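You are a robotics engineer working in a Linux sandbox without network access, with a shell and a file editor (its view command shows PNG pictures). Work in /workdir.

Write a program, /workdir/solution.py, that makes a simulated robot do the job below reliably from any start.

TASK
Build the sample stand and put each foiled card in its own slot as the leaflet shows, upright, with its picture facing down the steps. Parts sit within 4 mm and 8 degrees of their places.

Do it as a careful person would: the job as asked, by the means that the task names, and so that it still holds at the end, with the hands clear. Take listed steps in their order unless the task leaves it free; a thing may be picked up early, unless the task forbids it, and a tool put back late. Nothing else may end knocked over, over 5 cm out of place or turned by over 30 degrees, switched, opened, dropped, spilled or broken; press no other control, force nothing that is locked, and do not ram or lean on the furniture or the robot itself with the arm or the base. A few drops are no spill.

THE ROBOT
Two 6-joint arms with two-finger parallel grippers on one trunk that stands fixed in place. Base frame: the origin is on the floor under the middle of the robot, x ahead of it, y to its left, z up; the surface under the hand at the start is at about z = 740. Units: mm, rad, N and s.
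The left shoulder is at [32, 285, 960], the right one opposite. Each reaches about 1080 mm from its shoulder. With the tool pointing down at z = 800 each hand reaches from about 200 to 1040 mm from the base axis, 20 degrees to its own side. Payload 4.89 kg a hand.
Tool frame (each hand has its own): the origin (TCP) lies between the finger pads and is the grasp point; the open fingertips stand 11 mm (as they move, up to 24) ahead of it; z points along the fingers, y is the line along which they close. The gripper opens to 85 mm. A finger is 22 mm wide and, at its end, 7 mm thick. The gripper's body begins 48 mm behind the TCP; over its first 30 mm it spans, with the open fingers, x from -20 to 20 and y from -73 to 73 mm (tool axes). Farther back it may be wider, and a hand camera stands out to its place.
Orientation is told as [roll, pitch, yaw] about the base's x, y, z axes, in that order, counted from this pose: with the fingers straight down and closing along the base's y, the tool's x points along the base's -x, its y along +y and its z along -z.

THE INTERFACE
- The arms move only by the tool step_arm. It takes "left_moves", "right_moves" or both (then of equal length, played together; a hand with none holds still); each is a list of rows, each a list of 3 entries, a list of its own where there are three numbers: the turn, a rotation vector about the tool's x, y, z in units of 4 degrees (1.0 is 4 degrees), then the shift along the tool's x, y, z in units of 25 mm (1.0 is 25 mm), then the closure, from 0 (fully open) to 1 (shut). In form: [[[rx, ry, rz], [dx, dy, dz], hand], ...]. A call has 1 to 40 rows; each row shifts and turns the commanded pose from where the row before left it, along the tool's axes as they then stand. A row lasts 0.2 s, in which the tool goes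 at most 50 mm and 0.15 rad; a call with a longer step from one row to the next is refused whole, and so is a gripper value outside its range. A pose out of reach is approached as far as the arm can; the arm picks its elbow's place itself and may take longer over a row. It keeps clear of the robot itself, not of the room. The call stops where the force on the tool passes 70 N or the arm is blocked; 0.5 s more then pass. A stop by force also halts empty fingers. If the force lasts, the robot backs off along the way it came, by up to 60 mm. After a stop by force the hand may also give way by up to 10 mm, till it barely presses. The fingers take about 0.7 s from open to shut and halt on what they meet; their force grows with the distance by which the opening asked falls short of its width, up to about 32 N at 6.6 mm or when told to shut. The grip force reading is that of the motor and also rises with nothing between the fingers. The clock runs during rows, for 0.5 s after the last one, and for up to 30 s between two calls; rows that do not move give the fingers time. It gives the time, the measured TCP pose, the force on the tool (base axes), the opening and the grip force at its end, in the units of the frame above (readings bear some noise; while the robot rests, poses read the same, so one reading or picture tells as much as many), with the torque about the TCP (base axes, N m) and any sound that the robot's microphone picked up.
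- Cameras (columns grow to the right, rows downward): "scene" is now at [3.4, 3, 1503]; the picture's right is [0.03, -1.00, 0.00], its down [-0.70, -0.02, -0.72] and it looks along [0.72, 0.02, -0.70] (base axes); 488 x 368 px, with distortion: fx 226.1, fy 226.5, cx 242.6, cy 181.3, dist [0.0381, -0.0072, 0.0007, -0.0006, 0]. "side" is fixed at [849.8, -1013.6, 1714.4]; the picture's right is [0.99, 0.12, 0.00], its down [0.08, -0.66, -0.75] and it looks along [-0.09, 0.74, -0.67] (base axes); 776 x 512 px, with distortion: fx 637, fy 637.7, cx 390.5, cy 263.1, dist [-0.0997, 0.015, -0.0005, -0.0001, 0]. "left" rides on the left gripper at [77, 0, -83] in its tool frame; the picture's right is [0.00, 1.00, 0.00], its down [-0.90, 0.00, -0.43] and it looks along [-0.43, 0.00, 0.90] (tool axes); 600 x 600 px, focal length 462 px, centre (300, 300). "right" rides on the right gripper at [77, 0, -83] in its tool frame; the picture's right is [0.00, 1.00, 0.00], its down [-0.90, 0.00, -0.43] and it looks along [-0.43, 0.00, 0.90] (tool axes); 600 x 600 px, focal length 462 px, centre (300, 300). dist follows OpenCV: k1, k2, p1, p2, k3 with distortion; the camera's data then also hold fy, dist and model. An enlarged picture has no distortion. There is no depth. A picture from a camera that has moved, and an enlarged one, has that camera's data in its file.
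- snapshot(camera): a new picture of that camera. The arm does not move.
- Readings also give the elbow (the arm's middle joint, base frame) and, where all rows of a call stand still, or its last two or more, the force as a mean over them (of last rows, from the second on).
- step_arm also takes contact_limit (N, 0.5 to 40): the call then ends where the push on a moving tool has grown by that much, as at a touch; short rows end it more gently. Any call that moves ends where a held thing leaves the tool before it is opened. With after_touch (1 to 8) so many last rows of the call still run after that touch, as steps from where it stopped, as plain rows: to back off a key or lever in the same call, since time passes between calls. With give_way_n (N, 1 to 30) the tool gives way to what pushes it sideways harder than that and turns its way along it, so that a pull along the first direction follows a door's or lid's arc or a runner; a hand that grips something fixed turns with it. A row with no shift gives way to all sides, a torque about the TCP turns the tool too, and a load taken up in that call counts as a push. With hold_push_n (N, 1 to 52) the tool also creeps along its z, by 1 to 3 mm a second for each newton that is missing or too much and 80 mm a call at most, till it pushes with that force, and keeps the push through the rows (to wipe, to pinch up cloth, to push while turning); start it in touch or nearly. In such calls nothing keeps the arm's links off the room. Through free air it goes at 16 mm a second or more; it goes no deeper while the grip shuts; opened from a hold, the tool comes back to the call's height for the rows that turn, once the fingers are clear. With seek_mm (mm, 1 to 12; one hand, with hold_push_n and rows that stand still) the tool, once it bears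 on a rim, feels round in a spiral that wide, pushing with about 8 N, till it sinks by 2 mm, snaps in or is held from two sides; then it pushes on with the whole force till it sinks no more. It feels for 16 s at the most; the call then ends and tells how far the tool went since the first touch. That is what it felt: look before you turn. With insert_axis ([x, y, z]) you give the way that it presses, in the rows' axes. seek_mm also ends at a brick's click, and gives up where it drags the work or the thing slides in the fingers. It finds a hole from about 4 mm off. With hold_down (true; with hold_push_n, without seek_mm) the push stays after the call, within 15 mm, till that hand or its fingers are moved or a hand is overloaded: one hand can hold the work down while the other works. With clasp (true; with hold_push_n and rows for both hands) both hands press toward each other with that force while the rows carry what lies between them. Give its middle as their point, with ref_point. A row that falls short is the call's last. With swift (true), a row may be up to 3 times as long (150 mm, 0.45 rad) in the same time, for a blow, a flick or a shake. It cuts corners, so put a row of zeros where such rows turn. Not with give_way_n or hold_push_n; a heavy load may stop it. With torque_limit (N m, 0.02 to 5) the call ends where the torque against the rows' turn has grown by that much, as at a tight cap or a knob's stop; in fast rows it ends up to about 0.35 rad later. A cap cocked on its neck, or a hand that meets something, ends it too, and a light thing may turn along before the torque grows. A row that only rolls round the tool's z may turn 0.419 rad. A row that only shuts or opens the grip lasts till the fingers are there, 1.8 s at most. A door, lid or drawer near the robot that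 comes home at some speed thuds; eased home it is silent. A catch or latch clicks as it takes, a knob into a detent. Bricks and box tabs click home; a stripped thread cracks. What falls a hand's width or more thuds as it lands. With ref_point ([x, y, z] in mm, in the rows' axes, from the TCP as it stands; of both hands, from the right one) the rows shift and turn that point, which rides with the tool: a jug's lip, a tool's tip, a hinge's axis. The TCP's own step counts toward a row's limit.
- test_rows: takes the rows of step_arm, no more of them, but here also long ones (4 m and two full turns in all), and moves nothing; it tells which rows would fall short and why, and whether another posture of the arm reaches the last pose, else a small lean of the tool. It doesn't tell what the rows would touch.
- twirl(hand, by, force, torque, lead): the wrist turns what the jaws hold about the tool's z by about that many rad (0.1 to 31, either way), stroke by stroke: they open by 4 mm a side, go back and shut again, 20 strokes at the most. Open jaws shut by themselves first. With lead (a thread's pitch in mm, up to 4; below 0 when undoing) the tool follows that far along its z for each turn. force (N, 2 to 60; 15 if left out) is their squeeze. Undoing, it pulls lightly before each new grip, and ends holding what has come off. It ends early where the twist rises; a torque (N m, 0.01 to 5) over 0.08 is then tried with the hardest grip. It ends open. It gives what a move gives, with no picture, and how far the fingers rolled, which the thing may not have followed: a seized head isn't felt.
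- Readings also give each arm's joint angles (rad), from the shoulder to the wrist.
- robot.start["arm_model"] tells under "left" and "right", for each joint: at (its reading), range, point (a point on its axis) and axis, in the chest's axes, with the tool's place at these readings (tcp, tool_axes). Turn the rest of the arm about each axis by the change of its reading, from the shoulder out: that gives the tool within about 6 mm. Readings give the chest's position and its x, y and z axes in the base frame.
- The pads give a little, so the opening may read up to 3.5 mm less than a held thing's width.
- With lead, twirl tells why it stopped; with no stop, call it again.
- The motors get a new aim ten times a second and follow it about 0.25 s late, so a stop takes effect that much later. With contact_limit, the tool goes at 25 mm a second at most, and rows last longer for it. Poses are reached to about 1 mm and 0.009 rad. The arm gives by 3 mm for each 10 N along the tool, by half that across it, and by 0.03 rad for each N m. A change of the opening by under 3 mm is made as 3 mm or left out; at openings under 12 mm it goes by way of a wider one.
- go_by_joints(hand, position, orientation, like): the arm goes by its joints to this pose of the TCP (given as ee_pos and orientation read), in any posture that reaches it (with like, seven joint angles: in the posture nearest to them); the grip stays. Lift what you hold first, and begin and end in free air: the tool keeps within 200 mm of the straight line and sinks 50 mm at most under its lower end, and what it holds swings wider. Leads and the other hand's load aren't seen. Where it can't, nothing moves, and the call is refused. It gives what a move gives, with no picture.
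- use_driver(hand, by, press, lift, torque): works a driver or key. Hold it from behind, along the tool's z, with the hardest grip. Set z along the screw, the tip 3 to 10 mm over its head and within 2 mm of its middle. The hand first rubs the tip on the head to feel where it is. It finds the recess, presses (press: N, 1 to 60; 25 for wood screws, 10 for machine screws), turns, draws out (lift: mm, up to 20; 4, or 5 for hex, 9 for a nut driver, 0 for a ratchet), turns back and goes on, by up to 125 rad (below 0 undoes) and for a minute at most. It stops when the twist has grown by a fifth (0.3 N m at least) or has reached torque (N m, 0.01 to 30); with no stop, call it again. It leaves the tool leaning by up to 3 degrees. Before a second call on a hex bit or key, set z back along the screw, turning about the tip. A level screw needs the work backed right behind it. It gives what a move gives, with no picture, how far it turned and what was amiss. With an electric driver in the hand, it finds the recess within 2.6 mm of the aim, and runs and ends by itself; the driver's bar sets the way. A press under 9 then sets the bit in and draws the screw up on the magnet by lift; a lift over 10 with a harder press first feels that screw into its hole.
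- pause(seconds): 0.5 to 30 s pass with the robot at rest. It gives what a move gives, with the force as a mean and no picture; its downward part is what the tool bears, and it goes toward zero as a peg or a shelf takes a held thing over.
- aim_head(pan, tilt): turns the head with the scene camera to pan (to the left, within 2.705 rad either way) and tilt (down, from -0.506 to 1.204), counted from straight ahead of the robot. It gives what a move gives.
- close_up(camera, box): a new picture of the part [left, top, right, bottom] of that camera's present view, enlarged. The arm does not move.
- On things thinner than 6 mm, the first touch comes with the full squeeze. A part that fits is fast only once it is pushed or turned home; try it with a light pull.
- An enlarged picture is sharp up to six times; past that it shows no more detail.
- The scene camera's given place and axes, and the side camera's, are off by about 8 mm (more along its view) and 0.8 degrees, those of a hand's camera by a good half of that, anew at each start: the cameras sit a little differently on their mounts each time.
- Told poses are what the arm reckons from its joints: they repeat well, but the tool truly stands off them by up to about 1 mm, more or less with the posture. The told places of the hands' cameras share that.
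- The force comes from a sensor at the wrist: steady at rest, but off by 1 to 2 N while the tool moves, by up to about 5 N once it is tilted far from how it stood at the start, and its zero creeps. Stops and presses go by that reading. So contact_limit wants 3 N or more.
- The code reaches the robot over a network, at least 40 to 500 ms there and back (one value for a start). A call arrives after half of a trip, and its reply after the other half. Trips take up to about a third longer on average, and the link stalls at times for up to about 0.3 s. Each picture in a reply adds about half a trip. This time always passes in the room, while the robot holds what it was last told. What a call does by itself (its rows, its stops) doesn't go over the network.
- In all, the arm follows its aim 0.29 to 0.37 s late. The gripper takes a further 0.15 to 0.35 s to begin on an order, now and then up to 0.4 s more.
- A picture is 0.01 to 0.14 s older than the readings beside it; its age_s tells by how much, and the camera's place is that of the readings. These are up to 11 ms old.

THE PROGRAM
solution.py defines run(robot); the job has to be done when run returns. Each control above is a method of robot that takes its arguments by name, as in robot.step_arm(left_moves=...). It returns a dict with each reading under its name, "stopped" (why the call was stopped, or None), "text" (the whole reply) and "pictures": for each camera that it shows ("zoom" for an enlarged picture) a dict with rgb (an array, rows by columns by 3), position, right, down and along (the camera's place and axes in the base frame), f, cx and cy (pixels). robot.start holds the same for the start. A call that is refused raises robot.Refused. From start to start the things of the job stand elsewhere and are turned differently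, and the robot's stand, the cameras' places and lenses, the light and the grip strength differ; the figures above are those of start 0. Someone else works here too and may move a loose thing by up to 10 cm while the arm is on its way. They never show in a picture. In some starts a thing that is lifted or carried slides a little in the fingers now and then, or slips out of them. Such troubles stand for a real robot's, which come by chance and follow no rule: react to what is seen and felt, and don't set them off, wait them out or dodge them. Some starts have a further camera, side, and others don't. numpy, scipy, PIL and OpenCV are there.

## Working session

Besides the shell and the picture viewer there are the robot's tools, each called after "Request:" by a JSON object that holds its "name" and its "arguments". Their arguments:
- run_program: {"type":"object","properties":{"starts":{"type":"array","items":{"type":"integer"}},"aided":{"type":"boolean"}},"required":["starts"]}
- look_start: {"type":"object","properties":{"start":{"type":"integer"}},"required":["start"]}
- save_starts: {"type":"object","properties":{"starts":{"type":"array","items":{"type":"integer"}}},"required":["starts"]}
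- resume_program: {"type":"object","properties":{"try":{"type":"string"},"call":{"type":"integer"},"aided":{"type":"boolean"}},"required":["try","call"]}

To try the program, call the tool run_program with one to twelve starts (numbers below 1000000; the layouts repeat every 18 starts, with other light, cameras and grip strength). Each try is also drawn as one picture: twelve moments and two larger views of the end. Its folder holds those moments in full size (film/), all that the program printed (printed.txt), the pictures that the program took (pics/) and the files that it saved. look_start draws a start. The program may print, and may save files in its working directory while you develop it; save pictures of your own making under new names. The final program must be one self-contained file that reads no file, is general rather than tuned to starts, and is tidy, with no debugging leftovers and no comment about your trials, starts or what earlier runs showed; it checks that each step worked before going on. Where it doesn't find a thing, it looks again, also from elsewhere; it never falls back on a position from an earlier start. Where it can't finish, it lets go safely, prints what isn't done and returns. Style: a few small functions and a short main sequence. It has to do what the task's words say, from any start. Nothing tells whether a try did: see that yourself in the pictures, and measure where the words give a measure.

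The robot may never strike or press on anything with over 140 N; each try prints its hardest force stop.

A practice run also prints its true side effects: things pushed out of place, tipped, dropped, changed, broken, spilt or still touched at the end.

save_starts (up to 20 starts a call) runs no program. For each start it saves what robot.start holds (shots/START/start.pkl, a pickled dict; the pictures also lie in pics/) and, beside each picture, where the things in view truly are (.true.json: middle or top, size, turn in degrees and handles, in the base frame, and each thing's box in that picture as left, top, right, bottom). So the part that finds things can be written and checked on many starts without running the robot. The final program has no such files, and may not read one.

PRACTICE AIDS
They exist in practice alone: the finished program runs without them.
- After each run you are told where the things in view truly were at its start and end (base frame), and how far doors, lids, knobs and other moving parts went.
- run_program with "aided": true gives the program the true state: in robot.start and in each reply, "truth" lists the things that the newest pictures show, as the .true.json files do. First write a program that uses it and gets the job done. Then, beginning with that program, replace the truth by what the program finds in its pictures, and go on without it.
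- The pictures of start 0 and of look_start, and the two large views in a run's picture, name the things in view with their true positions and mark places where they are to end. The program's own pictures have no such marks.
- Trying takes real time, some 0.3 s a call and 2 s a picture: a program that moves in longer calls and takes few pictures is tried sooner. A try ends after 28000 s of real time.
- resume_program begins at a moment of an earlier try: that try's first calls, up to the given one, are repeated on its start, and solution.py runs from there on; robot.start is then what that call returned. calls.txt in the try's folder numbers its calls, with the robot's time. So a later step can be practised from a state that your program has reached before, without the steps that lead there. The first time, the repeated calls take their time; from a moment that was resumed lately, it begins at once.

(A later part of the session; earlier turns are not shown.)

```bash
cd /workdir && sed -n 420,800p core.py
```

```text
                                            normalize=False) for rim in (-40, 0, 40))
        _, score, _, at = cv2.minMaxLoc((2 * edge - inner - outer) * CELL ** 2 / (40 * shape.size[:2].sum()))
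        found.append((score, yaw, (warp @ (*at, 1))[::-1] * CELL + GRID[0, 0]))
    score, yaw, place = max(found, key=lambda each: each[0])
    if score < 0.3:
        raise Trouble(f"the {shape.name} is not in sight")
    return Thing(shape, shift(*place, z) @ turn(z=yaw))


def find_board_and_plinth(view):
    """The board is the warm patch on the table, the plinth the grey one on the board."""
    rgb = sample(view.rgb, view.project(np.dstack([GRID, np.full(GRID.shape[:2], TABLE_Z + 20)])))
    rgb = cv2.GaussianBlur(rgb, (0, 0), 1.5)
    warm, green = warmth(rgb), rgb[..., 1]
    grey = np.median(warm[green > 60])
    wood = (warm > grey + 0.14) & (green > 50)
    pale = (warm < grey + 0.06) & (green > 0.55 * np.median(green[wood]))
    return [slab(wood, BOARD, TABLE_Z), slab(pale, PLINTH, TABLE_Z + 12)]


# Warmth, rosiness and brightness as tones() measures them, counted from those of the board.
TONES = {"wood": (-0.1, 0.36, -0.35), "black": (-0.37, 0.28, -0.45), "blue": (-1.0, 0.44, -0.28), "cream": (-0.23, 0.08, 0)}


def tones(rgb):
    return np.log(rgb + 8.0) @ np.array([[1, 2, 0], [0, -4, 0.35], [-1, 2, 0]])


def evidence(view, things, colour):
    """A coarse picture of the known things' distance, and of whether a pixel has this colour (1) or theirs (-1)."""
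    rays = view.rays()
    seen = tones(cv2.medianBlur(view.rgb.astype(np.uint8), 5)[1::3, 1::3]).reshape(-1, 3)
    depths = entries(view.camera[:3, 3], rays.reshape(-1, 3), view.blockers(things))
    front = np.where(np.isfinite(depths.min(0)), depths.argmin(0), -1)
    usual, sought = seen.copy(), np.median(seen[(front == 0) | (front == 1)], axis=0) + TONES[colour]
    for solid in np.unique(front):
        usual[front == solid] = np.median(seen[front == solid], axis=0)
    votes = np.clip((np.minimum(norm(seen - usual, axis=1), 0.4) - norm(seen - sought, axis=1)) / 0.15, -1, 1)
    votes *= np.clip(norm(usual - sought, axis=1) / 0.1 - 1.5, 0, 1) * np.where(front < 0, 0.25, 1)
    return np.c_[np.minimum(depths.min(0), 2000), votes].reshape(*rays.shape[:2], 2).astype(np.float32)


def votes_for(view, picture, points):
    """The evidence at points that nothing known hides."""
    depth, votes = np.moveaxis(sample(picture, (view.project(points) - 1) / 3), -1, 0)
    return votes * ((points - view.camera[:3, 3]) @ view.camera[:3, 2] < depth + 5)


def coverage(pictures, shape, centres, spins):
    """For each of these poses of a shape, the evidence summed over its outlines in all views."""
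    axes, total = spins.as_matrix(), 0
    points = centres[:, None] + shape.filling() @ axes.swapaxes(1, 2)
    for view, picture in pictures.items():
        sight = centres - view.camera[:3, 3]
        area = abs(sight[:, None] @ axes)[:, 0] @ (1 / shape.size) / norm(sight, axis=1)
        total += area * votes_for(view, picture, points).mean(1)
    return total


def proposals(views, things, shape, colour):
    """Distinct poses, best first, in which a shape covers its colour in the views; they are bred from random ones."""
    pictures, brood = {view: evidence(view, things, colour) for view in views}, 40
    places = apply(things[0].pose, CHANCE.uniform((*-SURROUNDS, 5), (*SURROUNDS, 180), (500, 400, 3)))
    votes = np.array([votes_for(view, picture, places) for view, picture in pictures.items()])
    support = np.minimum(votes, 2 * votes).sum(0)
    places = places.reshape(-1, 3)[np.argsort(-support.ravel())]
    centres = places[np.sort(np.unique(places[:9000] // 25, axis=0, return_index=True)[1])[:120]]
    spins = Rotation.random(len(centres), CHANCE)
    for scale in (90, 45, *np.geomspace(25, 1.2, 26)):
        steps, turns = CHANCE.normal(0, 1, (2, len(centres), brood, 3)) * np.reshape((min(scale, 15), scale), (2, 1, 1, 1))
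        turns[:, 1:7] += np.vstack([90 * np.eye(3), 180 * np.eye(3)])
        steps[:, 0] = turns[:, 0] = 0
        spins = spins[np.arange(len(centres)).repeat(brood)] * Rotation.from_rotvec(turns.reshape(-1, 3), degrees=True)
        centres = (centres[:, None] + steps).reshape(-1, 3)
        scores = coverage(pictures, shape, centres, spins)
        best = scores.reshape(-1, brood).argmax(1) + np.arange(0, len(scores), brood)
        best = best[np.argsort(-scores[best])][:max(25, int(0.9 * len(best)))]
        centres, spins = centres[best], spins[best]
    return [shift(*centre) @ turn(*spins[k].as_rotvec(degrees=True)) @ shift(*-shape.middle)
            for k, centre in enumerate(centres) if (norm(centres[:k] - centre, axis=1) > 7).all()]


def face(views, thing, things, points):
    """The colours at points on a thing's face, from the view that shows it best, and which of them it shows."""
    points, faces = apply(thing.pose, points), []
    for view in views:
        pixels = view.project(points)
        seen = ~hidden(points.reshape(-1, 3), view.camera[:3, 3], view.blockers(things)).reshape(points.shape[:2])
        size = cv2.contourArea(pixels[[0, 0, -1, -1], [0, -1, -1, 0]].astype(np.float32))
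        seen &= view.contains(pixels) & (size > 0.3 * seen.size)
        faces.append((seen.mean() ** 6 * size, sample(view.rgb, pixels) / np.percentile(view.rgb[..., 1], 70), seen))
    return max(faces, key=lambda each: each[0])[1:]


def agreement(values, pattern, seen):
    """Above 0 where what is seen of a face follows a pattern, below 0 where it does not."""
    if seen.mean() < 0.3 or np.ptp(pattern[seen] * 1) * np.ptp(values[seen]) == 0:
        return 0
    return (np.corrcoef(values[seen], pattern[seen])[0, 1] - 0.3) * seen.mean()


def likeness(views, card, things):
    """How well a card's face agrees with each colour, and with each motif over its underline."""
    x, z = np.meshgrid(np.arange(23, -24, -1), np.arange(71, 12, -1))
    colours, seen = face(views, card, things, np.stack([x, np.full(x.shape, 1.2), z], -1))
    if not seen.any():
        return Counter()
    foil = norm(colours - median_filter(colours, (21, 21, 1), mode="nearest"), axis=2)
    foil = gaussian_filter(np.minimum(foil, np.percentile(foil[seen], 93)), 1.2)
    radius, rise, line = np.hypot(x, z - 49.5), abs(z - 49.5), (abs(z - 19.5) < 2) & (abs(x) < 21)
    motifs = {"wreath": abs(radius - 14.5) < 3,
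              "star": (radius < 6) | ((radius < 17) & (np.minimum(abs(x), rise) < 1.5)),
              "flower": (np.hypot(x, z - 57) < 8) | ((abs(x) < 9) & (abs(z - 35 - abs(x) / 2) < 2.5))}
    paper = np.median(colours[seen], axis=0)
    scores, blue = {name: agreement(foil, mask | line, seen) for name, mask in motifs.items()}, -3 * warmth(paper)
    return {**scores, "blue": blue, "cream": paper[0] - blue / 2, "black": 0.7 - paper[2] - blue / 2}


def marks(views, part, things):
    """How well the views bear out a card's motif, or a rail's slots, on the side where they should be."""
    if part.shape is CARD:
        return likeness(views, part, things)[part.label[1]]
    x, y = np.meshgrid(np.arange(-90, 91, 2), np.arange(-7, 8))
    colours, seen = face(views, part, things, np.stack([x, y, np.full(x.shape, 18.2)], -1))
    return agreement(-colours.sum(2), abs(y) < 2, seen)


def twins(part):
    """A card or a rail in each of the poses that have the same outline."""
    middle = shift(*part.shape.middle)
    return [Thing(part.shape, part.pose @ middle @ flip @ inv(middle), label=part.label) for flip in FLIPS[part.shape]]


def turn_to_marks(views, part, things):
    """Of the poses with the same outline, gives a card or a rail the one that its marks speak for."""
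    part.pose = max(twins(part), key=lambda t: marks(views, t, things) + 0.03 * t.pose[2, 2] - 0.02 * t.pose[0, 2]).pose


def label_cards(views, cards, labels, things):
    """Shares the labels out among the cards so that they agree best with the faces, and with what was known."""
    table = []
    for card in cards:
        scores = [likeness(views, twin, things) for twin in (twins(card) if card.label else [card])]
        table.append([max(score[colour] + score[motif] for score in scores) + 0.1 * (card.label == (colour, motif))
                      for colour, motif in labels])
    for i, j in zip(*linear_sum_assignment(np.reshape(table, (len(cards), len(labels))), maximize=True)):
        cards[i].label = labels[j]


# ---------------------------------------------------------------- the robot

class Hand:
    """One arm with its gripper and camera."""

    def __init__(self, start, name):
        self.name, self.side = name, 1 if name == "left" else -1
        self.shoulder = np.add(start["arm_model"][name]["point"][0], start["chest position"])
        self.mount = Thing(None, HAND_CAMERA)
        self.home = shift(560, self.side * 430, TABLE_Z + 290) @ DOWN
        self.closure = 0.0
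        self.read(start)

    def read(self, reply):
        self.pose = shift(*reply[self.name + "_ee_pos"])
        self.pose[:3, :3] = Rotation.from_euler("xyz", reply[self.name + "_orientation"]).as_matrix() @ DOWN[:3, :3]
        self.opening = max(0.0, reply[self.name + "_gripper_width"])

    def posture(self, pose):
        """The reach that is left at a pose, and the angle of the last joint there."""
        wrist = pose[:3, 3] - 242 * pose[:3, 2] - self.shoulder
        bearing = np.radians(heading(wrist)) + self.side * np.arcsin(127 / max(norm(wrist[:2]), 127))
        axis = np.array([-np.sin(bearing), np.cos(bearing), 0])
        link = np.cross(pose[:3, 2], axis)
        link /= norm(link)
        spare = 817 - norm(np.cross(wrist - 100 * link, axis))
        return spare, np.degrees(np.arctan2(pose[:3, 1] @ link, -pose[:3, 0] @ link))

    def spare(self, pose):
        """The reach left at a pose, above it and behind it; none near the last joint's stop or the wall on the left."""
        spare, roll = self.posture(pose)
        near = (self.posture(each)[0] for each in (shift(z=LIFT) @ pose, pose @ shift(z=-55)))
        return min(spare, *near) if abs(roll) < 165 and apply(pose, (0, 0, -330))[1] < 530 else 0

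    def strain(self, pose):
        """The cost of working at a pose near the end of the arm's reach; endless if the wrist would lie too low."""
        spare = self.spare(pose) if pose[2, 2] < -0.64 else 0
        return max(0, 40 - spare) ** 2 / 30 if spare > 5 else np.inf

    def drawn_in(self, pose, margin=15):
        """The pose, moved toward the shoulder as far as it takes to reach it."""
        inward = self.shoulder[:2] - pose[:2, 3]
        for _ in range(60):
            if self.posture(pose)[0] > margin:
                break
            pose = shift(*5 * inward / norm(inward)) @ pose
        return pose

    def rows(self, poses, stride):
        """step_arm rows that lead from the present pose through the given ones."""
        rows, now = [], self.pose
        for goal in poses:
            spin, way = spin_of(inv(now) @ goal), goal[:3, 3] - now[:3, 3]
            count = int(max(norm(way) / stride, norm(spin) / 8)) + 1
            for _ in range(count):
                rows.append([(spin / count / 4).tolist(), (way @ now[:3, :3] / count / 25).tolist(), self.closure])
                now = shift(*way / count) @ now @ turn(*spin / count)
        return rows


class Bench:
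    """The robot and what it knows of the things on the table."""

    def __init__(self, robot):
        self.robot = robot
        self.left, self.right = self.hands = [Hand(robot.start, name) for name in ("left", "right")]
        self.head = np.eye(4)   # how the head's camera stands off its told pose
        self.board = self.plinth = None
        self.things = []
        self.built = {}   # the parts in the stand, by their place
        self.focus = np.array([800, 0])   # where a part was last handled or found
        self.surveys, self.surveyed = 0, False
        self.slides = []   # the places from which a card was slid

    def other(self, hand):
        return self.right if hand is self.left else self.left

    def nearest(self, point):
        """Both hands, first the one on a point's side."""
        return self.hands if point[1] > 0 else self.hands[::-1]

    def loose(self, *shapes):
        return [t for t in self.things if t.shape in shapes and t not in self.built.values()]

    def todo(self):
        return [place for place in PLACES if place not in self.built]

    def step(self, hand, rows, **options):
        """Plays rows and returns why they were stopped, if they were."""
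        for first in range(0, len(rows), 40):
            reply = self.robot.step_arm(**{hand.name + "_moves": rows[first:first + 40]}, **options)
            for each in self.hands:
                each.read(reply)
            if reply["stopped"]:
                return reply["stopped"]
        return None

    def move(self, hand, *poses, stride=40):
        stopped = self.step(hand, hand.rows(poses, stride) + [[[0, 0, 0], [0, 0, 0], hand.closure]])
        if stopped:
            raise Trouble(f"the {hand.name} hand was stopped: {stopped}")

    def feel(self, hand, pose, stride):
        """Goes toward a pose in short rows until it touches something; returns the distance left."""
        self.step(hand, hand.rows([pose], stride), contact_limit=TOUCH)
        return apart(hand.pose, pose)[0]

    def seek(self, hand):
        """Presses the held part lightly on a rim and feels round until it sinks in."""
        self.step(hand, [[[0, 0, 0], [0, 0, 0], hand.closure]] * 3, hold_push_n=8, seek_mm=1.5,
                  insert_axis=(-hand.pose[2, :3]).tolist())

    def grip(self, hand, opening):
        hand.closure = float(np.clip(1 - opening / 85, 0, 1))
        self.step(hand, [[[0, 0, 0], [0, 0, 0], hand.closure]] * 2)

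    def look(self, hand):
        return View(self.robot.snapshot(camera=hand.name)["pictures"][hand.name], hand.pose, hand.mount, self.hands)

    def watch(self, point, width):
        """An enlarged picture from the head of a field about this wide round a point."""
        scene = self.robot.start["pictures"]["scene"]
        camera = shift(*scene["position"])
        camera[:3, :3] = Rotation.from_matrix(np.c_[scene["right"], scene["down"], scene["along"]]).as_matrix()
        view = View(scene, camera, Thing(None, self.head), self.hands)
        size = np.array(scene["rgb"].shape[1::-1])
        field = size * np.clip(width / norm(point - camera[:3, 3]) * view.focal / size[0], 1 / 6, 1)
        corner = np.clip(view.project(point) - field / 2, 0, size - field)
        reply = self.robot.close_up(camera="scene", box=np.rint([*corner, *corner + field]).astype(int).tolist())
        return View(reply["pictures"]["zoom"], camera, view.mount, self.hands)

    def obstacles(self, skip, hands=()):
        placed = [(t.world(), t.shape.boxes) for t in self.things if t not in skip]
        return solids(placed + [(hand.pose, gripper_boxes(hand.opening)) for hand in hands] + [(np.eye(4), TABLE)])


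# ---------------------------------------------------------------- moving about

def paths(hand, start, goal):
    """Ways between two poses, lowest first: up, across while turning about the vertical, and down."""
    swing = (heading(goal[:2, 1]) - heading(start[:2, 1]) + 180) % 360 - 180
    tilt = spin_of(inv(start) @ turn(z=-swing) @ goal)
    wanted = hand.posture(start)[1] - hand.posture(goal)[1]
    swing = min((swing - 360, swing, swing + 360), key=lambda s: abs(s - wanted))
    for rise, bow in itertools.product((0, 20, 45, 75, 110), (0, 1, -1)):
        height = max(start[2, 3], goal[2, 3]) + rise
        count = int(max(norm(goal[:2, 3] - start[:2, 3]) / 30, abs(swing) / 7.5, norm(tilt) / 7.5)) + 1
        path = []
        for t in np.linspace(0, 1, count + 1):
            share = np.clip((t * (1 + abs(bow)) - (bow < 0), t * (1 + abs(bow)) - (bow > 0)), 0, 1)
            pose = turn(z=swing * t) @ start @ turn(*tilt * t)
            pose[:3, 3] = *start[:2, 3] + share * (goal[:2, 3] - start[:2, 3]), height
            path.append(hand.drawn_in(pose, min(12, hand.posture(start)[0] - 1, hand.posture(goal)[0] - 1)))
        yield path + [goal]


def free(path, load, obstacles, margin):
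    """Whether boxes that ride with the tool keep off the obstacles all along a path."""
    for a, b in zip(path, path[1:]):
        for t in np.linspace(1, 0, int(norm(b[:3, 3] - a[:3, 3]) / 20) + 1, endpoint=False):
            tool = shift(*(t - 1) * (b[:3, 3] - a[:3, 3])) @ b
            if gap(solids([(tool @ pose, boxes) for pose, boxes in load]), obstacles) < margin:
                return False
    return True


def route(hand, start, goal, load, obstacles, sag=0):
    """The first way that keeps clear, or as clear as its own ends are, with room for the load to sag on the way across."""
    ends = min(gap(solids([(end @ pose, boxes) for pose, boxes in load]), obstacles) for end in (start, goal))
    for path in paths(hand, start, goal):
        across = [shift(z=-sag) @ pose for pose in path[:-1]]
        if (all(abs(hand.posture(pose)[1]) < 173 for pose in path) and free(across[:1] + across, load, obstacles, 12)
                and all(free(leg, load, obstacles, min(ends - 1, 4)) for leg in ([start, path[0]], path[-2:]))):
            return path
    return None


def travel(bench, hand, goal, opening=None, sag=0):
    """Takes a hand to a pose through free air, setting empty fingers to an opening on the way."""
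    held = [t for t in bench.things if t.holder is hand]
    load = gripper(hand.opening, opening or hand.opening) + [(t.pose, t.shape.boxes) for t in held]
    path = route(hand, hand.pose, goal, load, bench.obstacles(held, [bench.other(hand)]), sag)
    if path is None:
        raise Trouble(f"no free way for the {hand.name} hand")
    if opening:
        hand.closure = max(0.0, 1 - opening / 85)
    bench.move(hand, *path)


def park(bench, *hands):
    for hand in hands:
        if apart(hand.pose, hand.home)[0] > 20:
            travel(bench, hand, hand.home)


def visit(bench, hand, base, stations):
    """Views from stations given as (x, y, z, yaw, lean) from a base, with the other hand out of the way."""
    park(bench, bench.other(hand))
    views = []
    for x, y, z, yaw, lean in stations:
        travel(bench, hand, hand.drawn_in(base @ shift(x, y, z) @ turn(z=yaw) @ turn(y=-lean) @ DOWN, 25), 85)
        views.append(bench.look(hand))
    return views


# ---------------------------------------------------------------- the stand

def supports(bench, place):
    """The things that the part at a place goes into; None for one that is not in the stand yet."""
    shape, index = place[:2]
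    if shape is CHEEK:
        return [bench.plinth]
    return [bench.built.get(under) for under in ([(CHEEK, 1), (CHEEK, -1)] if shape is RAIL else [(RAIL, index)])]


def seat(bench, place):
    """The pose of the part at a place, from where its supports were last seen."""
    (shape, index), under = place[:2], [thing.pose for thing in supports(bench, place)]
    if shape is CHEEK:
        return shift(*apply(under[0], (0, index * PEG_SPAN, 18 - GROOVE))) @ turn(z=heading(under[0][:2, 0]))
    if shape is CARD:
        ends = sorted(apply(under[0], [(-1, 0, 18), (1, 0, 18)]), key=lambda end: -end @ bench.plinth.pose[:3, 1])
        along = (1 - place[2]) * SLOT_PITCH
    else:
        ends, along = [apply(pose, (STEPS[index][0], 0, STEPS[index][1])) for pose in under], 0
    return shift(*np.mean(ends, 0)) @ turn(z=heading(ends[0] - ends[1])) @ shift(along, 0, -SLOT * (shape is CARD))


def seated(bench, place, part):
    """Whether a part sits in its place; a rail may do so either way round."""
    middle = shift(*part.shape.middle)
    error = inv(seat(bench, place) @ middle) @ part.pose @ middle
```

```bash
cd /workdir && sed -n 800,1160p core.py
```

```text
    error = inv(seat(bench, place) @ middle) @ part.pose @ middle
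    angle = min(norm(spin_of(error @ turn(z=yaw))) for yaw in (0, 180 * (part.shape is RAIL)))
    return (abs(error[:3, 3]) < (3.5, 5.5, 3.5)).all() and angle < 7


def wanted(place):
    return LEAFLET[place[1]][place[2]] if place[0] is CARD else None


def describe(place):
    if place[0] is CHEEK:
        return "left cheek" if place[1] > 0 else "right cheek"
    return " ".join([*(wanted(place) or ()), place[0].name, f"of step {place[1] + 1}"])


# ---------------------------------------------------------------- the survey

SURE = 0.73                             # the share of its edges that leaves no doubt about a find
MARKED = 0.08                           # the least by which marks() bears out a part's face
LYING = (8, 8, 0.5, 0.2, 0.2, 5)        # doubts along and about a thing's axes, for fit()
TUMBLED = (6, 6, 6, 8, 8, 8)
STANDING = (1.5, 1.5, 0.5, 0.4, 0.3, 0.5)
SLOTTED = (2, 2, 0.5, 1, 0.5, 1)
HELD = {CHEEK: (0.02, 0.1, 3, 0.2, 0.02, 0.1), RAIL: (3, 0.1, 3, 0.2, 3, 0.1), CARD: (3, 0.1, 3, 0.2, 3, 0.1)}
HEAD = (0.5, 0.5, 0.5, 0.15, 0.15, 0.05)
LEFT_STATIONS = [(-60, 200, 290, 0, -15), (-130, 310, 260, 0, 0)]   # over the board's half where the wood lies
LENGTHWISE = [shift(x) for x in (0, -13, 13)]   # starting poses for search()
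SLID = [shift(x, 0, -z) for z in range(0, 56, 8) for x in (0, -9, 9)[:3 if z < 10 else 1]] + [turn(y=-8), turn(y=8)]


def calibrate(bench, hand):
    """Looks at the plinth from three sides to find how the hand's camera really sits."""
    side = hand.side
    views = visit(bench, hand, bench.plinth.pose, [(-50, side * 120, 220, -side * 90, 0),
                                                   (-130, side * 40, 230, 0, 0), (-50, side * 40, 200, side * 90, -10)])
    plinth, pads = bench.plinth, Thing(OPEN_PADS, np.eye(4), hand)
    board = inv(plinth.pose) @ bench.board.pose
    hand.mount.pose = HAND_CAMERA
    loose = {plinth: (30, 30, 0.01, 0.02, 0.02, 4), hand.mount: (4, 4, 6, 0.6, 0.6, 0.6)}
    search(views, [plinth], loose, around(24), (20, 12, 6, 3))
    search(views, [plinth], loose, around(7), (6, 3, 1.5, 0))
    loose = {plinth: (3, 3, 1, 0.02, 0.02, 1), hand.mount: (2, 2, 2, 0.4, 0.4, 0.4)}
    if min(fit(views, [plinth, pads], loose, [pads], (4, 2, 1, 0)).values()) < 0.65:
        raise Trouble("the plinth was not recognised")
    bench.board.pose = plinth.pose @ board
    return views


def upright(bench, pose):
    """The pose of a part that stands level on the board at this place."""
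    return shift(*pose[:2, 3], bench.board.pose[2, 3] + 12.5) @ turn(z=heading(pose[:2, 0]))


def level(bench, part):
    distance, angle = apart(part.pose, upright(bench, part.pose))
    return distance < 3 and angle < 4


def identify(bench, views, shape, label, pose):
    """The part that fits the views best near a proposed pose, and its share."""
    part, rolls = Thing(shape, pose, label=label), [turn(x=a) for a in (0, 30, 60)]
    part.pivot, things = shift(*shape.middle), bench.things + [part]
    share = search(views, things, {part: TUMBLED}, rolls if shape is RAIL else rolls[:1], (12, 5, 2, 0))
    if share > 0.25:
        if shape is not CHEEK:
            turn_to_marks(views, part, things)
        share = search(views, things, {part: TUMBLED}, LENGTHWISE)
    part.pivot = np.eye(4)
    if level(bench, part):
        part.pose = upright(bench, part.pose)
        share = fit(views, things, {part: LYING})[part]
    return part, min(share, SURE) if shape is CARD and marks(views, part, things) < MARKED else share


def overlaps(part, others):
    """Whether a part cuts through another of its kind, or is that one found once more."""
    return any(gap(solids([(part.pose, part.shape.boxes)]), solids([(t.pose, t.shape.boxes)])) < -5
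               or norm(apply(part.pose, part.shape.middle) - apply(t.pose, t.shape.middle)) < 12 for t in others)


def rests(bench, part):
    """Whether a part is at the board and touches something there."""
    middle = apply(inv(bench.board.pose) @ part.pose, part.shape.middle)
    return (abs(middle[:2]) < SURROUNDS).all() and gap(solids([(part.pose, part.shape.boxes)]), bench.obstacles([])) < 6


def lacking(bench):
    """The shape and the label of each part that is not known to be anywhere."""
    needed = Counter((place[0], wanted(place)) for place in PLACES)
    return list((needed - Counter((t.shape, t.label) for t in bench.things)).elements())


def find_part(bench, views, shape, label, least):
    """Adds the best find of a part of this kind to the known things, if the views bear out this share of it."""
    best = None
    for pose in proposals(views, bench.things, shape, label[0] if label else "wood")[:6]:
        part, share = identify(bench, views, shape, label, pose)
        if share > least and rests(bench, part) and not overlaps(part, [t for t in bench.things if t.shape is shape]):
            best, least = part, share
        if best and least > SURE:
            break
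    if best:
        bench.things.append(best)
        bench.focus = best.pose[:2, 3]


def find_lacking(bench, views):
    """Finds the parts that are plain to see first, since they help to tell what hides the others."""
    for least in (SURE, SURE, 0.55):
        for shape, label in lacking(bench)[::-1]:
            find_part(bench, views, shape, label, least)


def find_slotted(bench, views, least):
    """Adds the lacking cards that stand in a slot of the rack or of the stand, and tells the loose cards apart."""
    places, known = [place for place in bench.todo() if place[0] is CARD], bench.loose(CARD)
    poses = [bench.board.pose @ shift(x, y, 12) @ turn(z=90) for x, y in RACK_SLOTS]
    poses += [seat(bench, place) for place in places if all(supports(bench, place))]
    cards = [Thing(CARD, pose) for pose in poses if len(known) < len(places)]
    cards = [card for card in cards if not overlaps(card, known)]
    shares = fit(views, bench.things + cards, dict.fromkeys(cards, SLOTTED), reaches=(6, 3, 1.5, 0))
    cards = [card for card in sorted(cards, key=shares.get, reverse=True) if shares[card] > least]
    bench.things += cards[:len(places) - len(known)]
    label_cards(views, bench.loose(CARD), [wanted(place) for place in places], bench.things)


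def overview(bench):
    return bench.watch(np.array([830, 0, TABLE_Z]), 1150)


def rack_views(bench):
    return visit(bench, bench.right, bench.board.pose, [(-20, -265, 220, 0, 0), (-130, -265, 210, 0, 0)])


def survey(bench):
    """Finds the board, the plinth and the parts, and how the cameras sit; a second attempt looks from elsewhere."""
    for hand in bench.hands:
        bench.move(hand, *next(paths(hand, hand.pose, hand.home)))
    whole, bench.things, bench.surveys = overview(bench), [], bench.surveys + 1
    first = [whole] if bench.surveys % 2 else visit(bench, bench.right, shift(z=TABLE_Z), [(620, -50, 500, 0, 0)])
    bench.board, bench.plinth = bench.things = find_board_and_plinth(first[0])
    fit(first, bench.things, dict.fromkeys(bench.things, (20, 20, 0.01, 0.01, 0.01, 4)), reaches=(25, 8, 3))
    left = calibrate(bench, bench.left)
    left += visit(bench, bench.left, bench.board.pose, LEFT_STATIONS)
    right, rack = calibrate(bench, bench.right), rack_views(bench)
    search(left + right + rack, bench.things, {bench.board: (20, 20, 3, 0.05, 0.05, 3)},
           [shift(y=y) for y in (0, -35, 35)], (25, 8, 3, 0))
    find_slotted(bench, rack, 0.45)
    if len(bench.loose(CARD)) < 6:
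        raise Trouble("the rack of cards was not recognised")
    fit([whole], bench.things, {whole.mount: (8, 8, 8, 1, 1, 1)}, [bench.board, bench.plinth], (60, 15, 5))
    find_lacking(bench, left + right + [whole])
    fit([whole], bench.things, {whole.mount: (3, 3, 3, 0.3, 0.3, 0.3)}, bench.things)
    bench.head, bench.surveyed = whole.mount.pose, True


def inspect(bench):
    """Looks at the stand from the front and strikes off the topmost parts that do not sit in their places."""
    views = visit(bench, bench.right, bench.plinth.pose, [(-150, -20, 250, 0, 25)])
    park(bench, *bench.hands)
    views.append(bench.watch(apply(bench.plinth.pose, (0, 0, 70)), 380))
    loose = {t: SLOTTED if t.shape is CARD else STANDING for t in (bench.plinth, *bench.built.values())}
    shares = fit(views, bench.things, {**loose, views[-1].mount: HEAD})
    bearing = [thing for place in bench.built for thing in supports(bench, place)]
    bench.built = {place: part for place, part in bench.built.items()
                   if part in bearing or shares[part] > 0.4 and seated(bench, place, part)}
    return views


def look_round(bench, point):
    """Views of a point on the board from several sides."""
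    point = bench.board.pose[:2, 3] + np.clip(point - bench.board.pose[:2, 3], (-130, -290), (130, 290))
    stations = [(*apply(turn(z=yaw), (-110, 0, 230)), yaw, 15) for yaw in (-100, 0, 100)] + [(0, 0, 230, 0, -15)]
    views = visit(bench, bench.nearest(point)[0], shift(*point, TABLE_Z + 12), stations)
    park(bench, *bench.hands)
    return views + [bench.watch(np.r_[point, TABLE_Z + 40], 450)]


def look_again(bench):
    """Checks the stand and the loose parts, and finds anew those that are not where they were."""
    views = inspect(bench)
    if any(place[0] is not CARD for place in bench.todo()):
        views += visit(bench, bench.left, bench.board.pose, LEFT_STATIONS + [(-40, 120, 280, -90, 0)])
    views += rack_views(bench) + look_round(bench, bench.focus) + [overview(bench)]
    shares = fit(views, bench.things, dict.fromkeys(bench.loose(CHEEK, RAIL, CARD), SLOTTED))
    bench.things = [t for t in bench.things if t not in shares or shares[t] > 0.65
                    or t.shape is CARD and shares[t] > 0.45 and marks(views, t, bench.things) > MARKED]
    find_lacking(bench, views)
    find_slotted(bench, views, 0.6)
    for part in bench.loose(RAIL, CARD):
        turn_to_marks(views, part, bench.things)


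# ---------------------------------------------------------------- choosing a grip

# For each shape its grips: how awkward it is, a frame whose y is the closing line, the places (x, z) in that frame
# that the fingertips may reach down to, the best first, and how far the tool may lean.
GRIPS = {CHEEK: [(0, turn(), [(10, 24)], 45), (100, turn(), [(10, 24), (48, 10), (48, 55), (-45, 10)], 180),
                 (100, shift(44) @ turn(z=90), [(-3, 58), (3, 58)], 180),
                 *((100, shift(z=28) @ turn(x=roll), [(-17, -3)], 45) for roll in (90, -90))],
         RAIL: [(abs(roll), shift(z=9) @ turn(x=roll) @ shift(z=-9), [(x, 3) for x in (0, 30, -30, 60, -60, 100, -100)], 45)
                for roll in (0, 90, -90, 180)],
         CARD: [(0, turn(), [(0, z) for z in (19, 28, 38, 50, 58, 63)], 180),
                (20, turn(), [(x, z) for z in (33, 8, 58) for x in (-18, 18)], 180)]}


SCOOP_PITCH = 25   # how steeply the tool points down to scoop up a lying card


def width(shape, hold):
    """How wide a shape is between the pads of a tool at this pose in its frame."""
    x, y, z = apply(inv(hold), shape.points).T
    return 2 * abs(y[(abs(x) < 11) & (z < 21)]).max(initial=shape.size.min() / 2)


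def opening_for(shape, hold):
    return np.clip(width(shape, hold) + 9, 14, 85)


@functools.cache
def holds(shape, step=7.5):
    """Tool poses in a shape's frame that hold it by two flat sides, each with how awkward it is, the best first."""
    found = []
    for base, grip, places, most in GRIPS[shape]:
        for (x, z), lean, yaw in itertools.product(places, np.arange(-most, most + 1, step), (0, 180)):
            tips = grip @ shift(x, 0, z + 10 * abs(np.sin(np.radians(lean)))) @ turn(z=yaw) @ turn(y=-lean) @ DOWN
            hold = tips @ shift(z=-fingertip(min(width(shape, tips @ shift(z=-21)), 85)))
            if gap(solids([(hold, gripper_boxes(opening_for(shape, hold)))]), solids([(turn(), shape.boxes)])) > 1.5:
                found.append((base + norm(np.subtract((x, z), places[0])) ** 2 / 150 + max(lean, -2 * lean) / 3, hold))
    return sorted(found, key=lambda each: each[0])


def resting(part):
    """The poses that a part may be gripped as: a rail may be reversed, and rolls square in the closing fingers."""
    if part.shape is not RAIL:
        return [(0, part.pose)]
    return [(2 * abs(roll), shift(z=abs(roll) / 3.3) @ part.pose @ turn(z=yaw) @ shift(z=9) @ turn(x=roll) @ shift(z=-9))
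            for yaw in (0, 180) for roll in (0, 10, -10, 20, -20)]


def liftable(shape, pose, others):
    """Whether nothing lies on a part at this pose."""
    return all(gap(solids([(shift(z=z) @ pose, shape.boxes)]), others) > -2 for z in (14, 25, LIFT))


def room(shape, pose, tool, others, margin=1):
    """Whether the fingers can open and close round a part at a pose without meeting anything else."""
    hold = inv(pose) @ tool
    return free([tool, tool], gripper(width(shape, hold), opening_for(shape, hold)), others, margin)


def can_set(shape, goal, hand, hold, others, margin=1):
    return hand.strain(goal @ hold) < np.inf and room(shape, goal, goal @ hold, others, margin)


def picks(bench, part, goal=None):
    """The hand, the hold and the tool's pose for each way to grip a part and take it to a goal, the easiest first."""
    options, poses, others = [], resting(part), bench.obstacles([part])
    for (cost, hold), hand in itertools.product(holds(part.shape), bench.hands):
        at_goal = 0 if goal is None else hand.strain(goal @ hold)
        for extra, pose in poses if at_goal < np.inf else ():
            options.append((cost + extra + max(at_goal, hand.strain(pose @ hold)), hand, hold, pose @ hold))
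    for cost, hand, hold, tool in sorted((option for option in options if option[0] < np.inf), key=lambda each: each[0]):
        load = gripper(width(part.shape, hold)) + [(inv(hold), part.shape.boxes)]
        if room(part.shape, part.pose, tool, others) and (goal is None or (
                can_set(part.shape, goal, hand, hold, others)
                and route(hand, shift(z=LIFT) @ tool, shift(z=LIFT) @ goal @ hold, load, others, SAG[part.shape]))):
            yield cost, hand, hold, tool


def meeting(bench, shape, first, second, slack=0):
    """A pose of a part in front of the stand at which the two hands can have these holds on it at once, if any."""
    if first[0] is second[0] or abs(first[1][:3, 2] @ second[1][:3, 2]) > 0.55 + 0.1 * slack:
        return None
    left, right = (dict([first[:2], second[:2]])[hand] for hand in bench.hands)
    if gap(*(solids([(hold, gripper_boxes(opening_for(shape, hold)))]) for hold in (left, right))) < 3 - 2.5 * slack:
        return None
    between = frame((left + right)[:3, 3] / 2, (right - left)[:3, 2], -(left + right)[:3, 2])
    for yaw in (0, 30, -30):
        pose = shift(bench.plinth.pose[0, 3] - 120, 0, TABLE_Z + 230) @ turn(z=yaw) @ inv(between)
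        if min(bench.left.spare(pose @ left), bench.right.spare(pose @ right)) > 30:
            return pose
    return None


def relay(bench, part, starts, goal):
    """The shortest chain of hands and holds from one of the starts, through hand-overs, to one that suits a goal."""
    shape, others, chains = part.shape, bench.obstacles([part]), [[start] for start in starts]
    ends = [(hand, hold) for _, hold in holds(shape) for hand in bench.hands if can_set(shape, goal, hand, hold, others)]
    for _ in range(3):
        for end, chain in itertools.product(ends, chains):
            if meeting(bench, shape, chain[-1], end) is not None:
                return chain + [end]
        longer = [next((chain + [(hand, hold)] for chain in chains if meeting(bench, shape, chain[-1], (hand, hold)) is not None), None)
                  for _, hold in holds(shape, 15) for hand in bench.hands]
        chains = [chain for chain in longer if chain]
    return None


def free_spots(bench, part):
    """Places on the board with room to set a part down."""
    others = solids([(t.pose, t.shape.boxes) for t in bench.things if t not in (part, bench.board)])
    for margin, y, yaw, x in itertools.product((22, 12), (220, 270, 170, 330, 245, 195, 295), (0, 60, 120), (-20, 30, -80, 80)):
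        spot = shift(x, y, 12) @ turn(z=yaw)
        if ((abs(apply(spot, part.shape.points)[:, :2]) < BOARD.size[:2] / 2).all()
                and gap(solids([(bench.board.pose @ spot, part.shape.boxes)]), others) > margin):
            yield bench.board.pose @ spot


def rim(lean):
    """In a card's frame, a tool at the middle of its top edge, or of the edge this far round, that points into it."""
    return shift(*CARD.middle) @ turn(y=lean) @ shift(z=CARD.size[0 if lean % 180 else 2] / 2) @ DOWN


def scoops(bench, card):
    """The hand, the hold and the tool's pose for each way to get one open finger under an edge of a lying card."""
    others, pads = bench.obstacles([card]), [(np.eye(4), gripper_boxes(85)[[4, 8]])]
    for lean, yaw, hand in itertools.product((0, 90, -90, 180), (0, 180), bench.nearest(card.pose[:, 3])):
        edge = card.pose @ rim(lean) @ turn(z=yaw)
        up, pitch = np.sign(edge[2, 1]), SCOOP_PITCH + np.degrees(np.arcsin(edge[2, 2]))
        tool = edge @ turn(x=up * pitch) @ shift(0, up * 40, -4)
        way = [tool @ shift(z=-APPROACH[CARD] - 20), tool, shift(*8 * tool[:2, 2]) @ tool]
        if (abs(edge[2, 1]) > 0.85 and tool[0, 2] > 0.7 and hand.spare(tool) > 30 and free(way, pads, others, -1)
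                and free([shift(z=12) @ pose for pose in way], gripper(85, 2), others, 1)):
            yield hand, rim(lean) @ turn(z=yaw), tool


def drags(bench, card):
    """The hand, opening, way and push for each means to drag a lying card to the rack's or the board's front."""
    others, board, middle = bench.obstacles([card]), bench.board.pose, apply(card.pose, CARD.middle)
    _, y, z = apply(inv(board), middle)
    front, lanes, lying = -149, (y, y - 50, y + 50), card.pose
    now = shift(*middle) @ turn(z=heading(card.pose[:2, 2]))
    spots = [(0, 0), (25, 0), (-25, 0), (0, 16), (0, -16)]
    on_rack = [spot for spot in spots if (abs(apply(inv(board) @ now, (*spot, 0))[:2] - RACK) < (128, 83)).all()]
    if on_rack:   # pressed there, it lies flat on the rack even if it hangs over the edge
        now, z = shift(z=25 - z) @ now, 25
        front, lanes, lying = -114, (-265, -300, -230), now @ frame((-37.5, 0, 0), (0, 0, 1), (1, 0, 0))
    presses = [(spot, yaw) for spot in on_rack or spots for yaw in (90, -90, 0, 180) if not spot[yaw % 180 == 0]]
    for (spot, yaw), lean, lane, hand in itertools.product(presses, (0, 90, -90, 180), lanes, bench.nearest(middle)):
        opening = 48 if yaw % 180 else 30
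        press = shift(*spot, fingertip(opening) + 2) @ turn(z=yaw) @ DOWN
        start, goal = now @ press, board @ shift(front + norm(spot), lane, z) @ turn(z=180 + lean) @ press
        load = gripper(opening) + [(inv(start) @ shift(z=2) @ lying, CARD.boxes)]
        if abs(lane) < 335 and min(hand.spare(start), hand.spare(goal)) > 10:
            lowest = list(itertools.islice(paths(hand, start, goal), 3))
            for path in lowest[::-1]:   # sideways first, lest its edge run square into a slot
                if free(path, load, others, 0):
                    yield hand, opening, path, 18


def pokes(bench, card):
    """The hand, opening, way and push for each means to poke a tilted card, high up, off what it leans on."""
    others, board, body = bench.obstacles([card]), bench.board.pose, [(card.pose, CARD.boxes)]
    downhill = card.pose[:2, 1] * np.sign(card.pose[2, 1]) / norm(card.pose[:2, 1])
    spots = [card.pose @ rim(lean) @ shift(along) for lean in (0, 90, -90, 180) for along in (0, 20, -20)]
    spots = sorted((spot for spot in spots if spot[:2, 2] @ downhill > -0.3), key=lambda spot: 12 * spot[0, 2] - spot[2, 3])
    for spot, length, drift in itertools.product(spots, (160, 130, 100, 70, 40, 25), (0.5, 0)):
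        behind = shift(*spot[:2, 3], board[2, 3]) @ turn(z=heading(spot[:2, 2])) @ shift(-20)
        way = behind[:2, 0] + drift * downhill
        push = shift(*length * way / norm(way))
```

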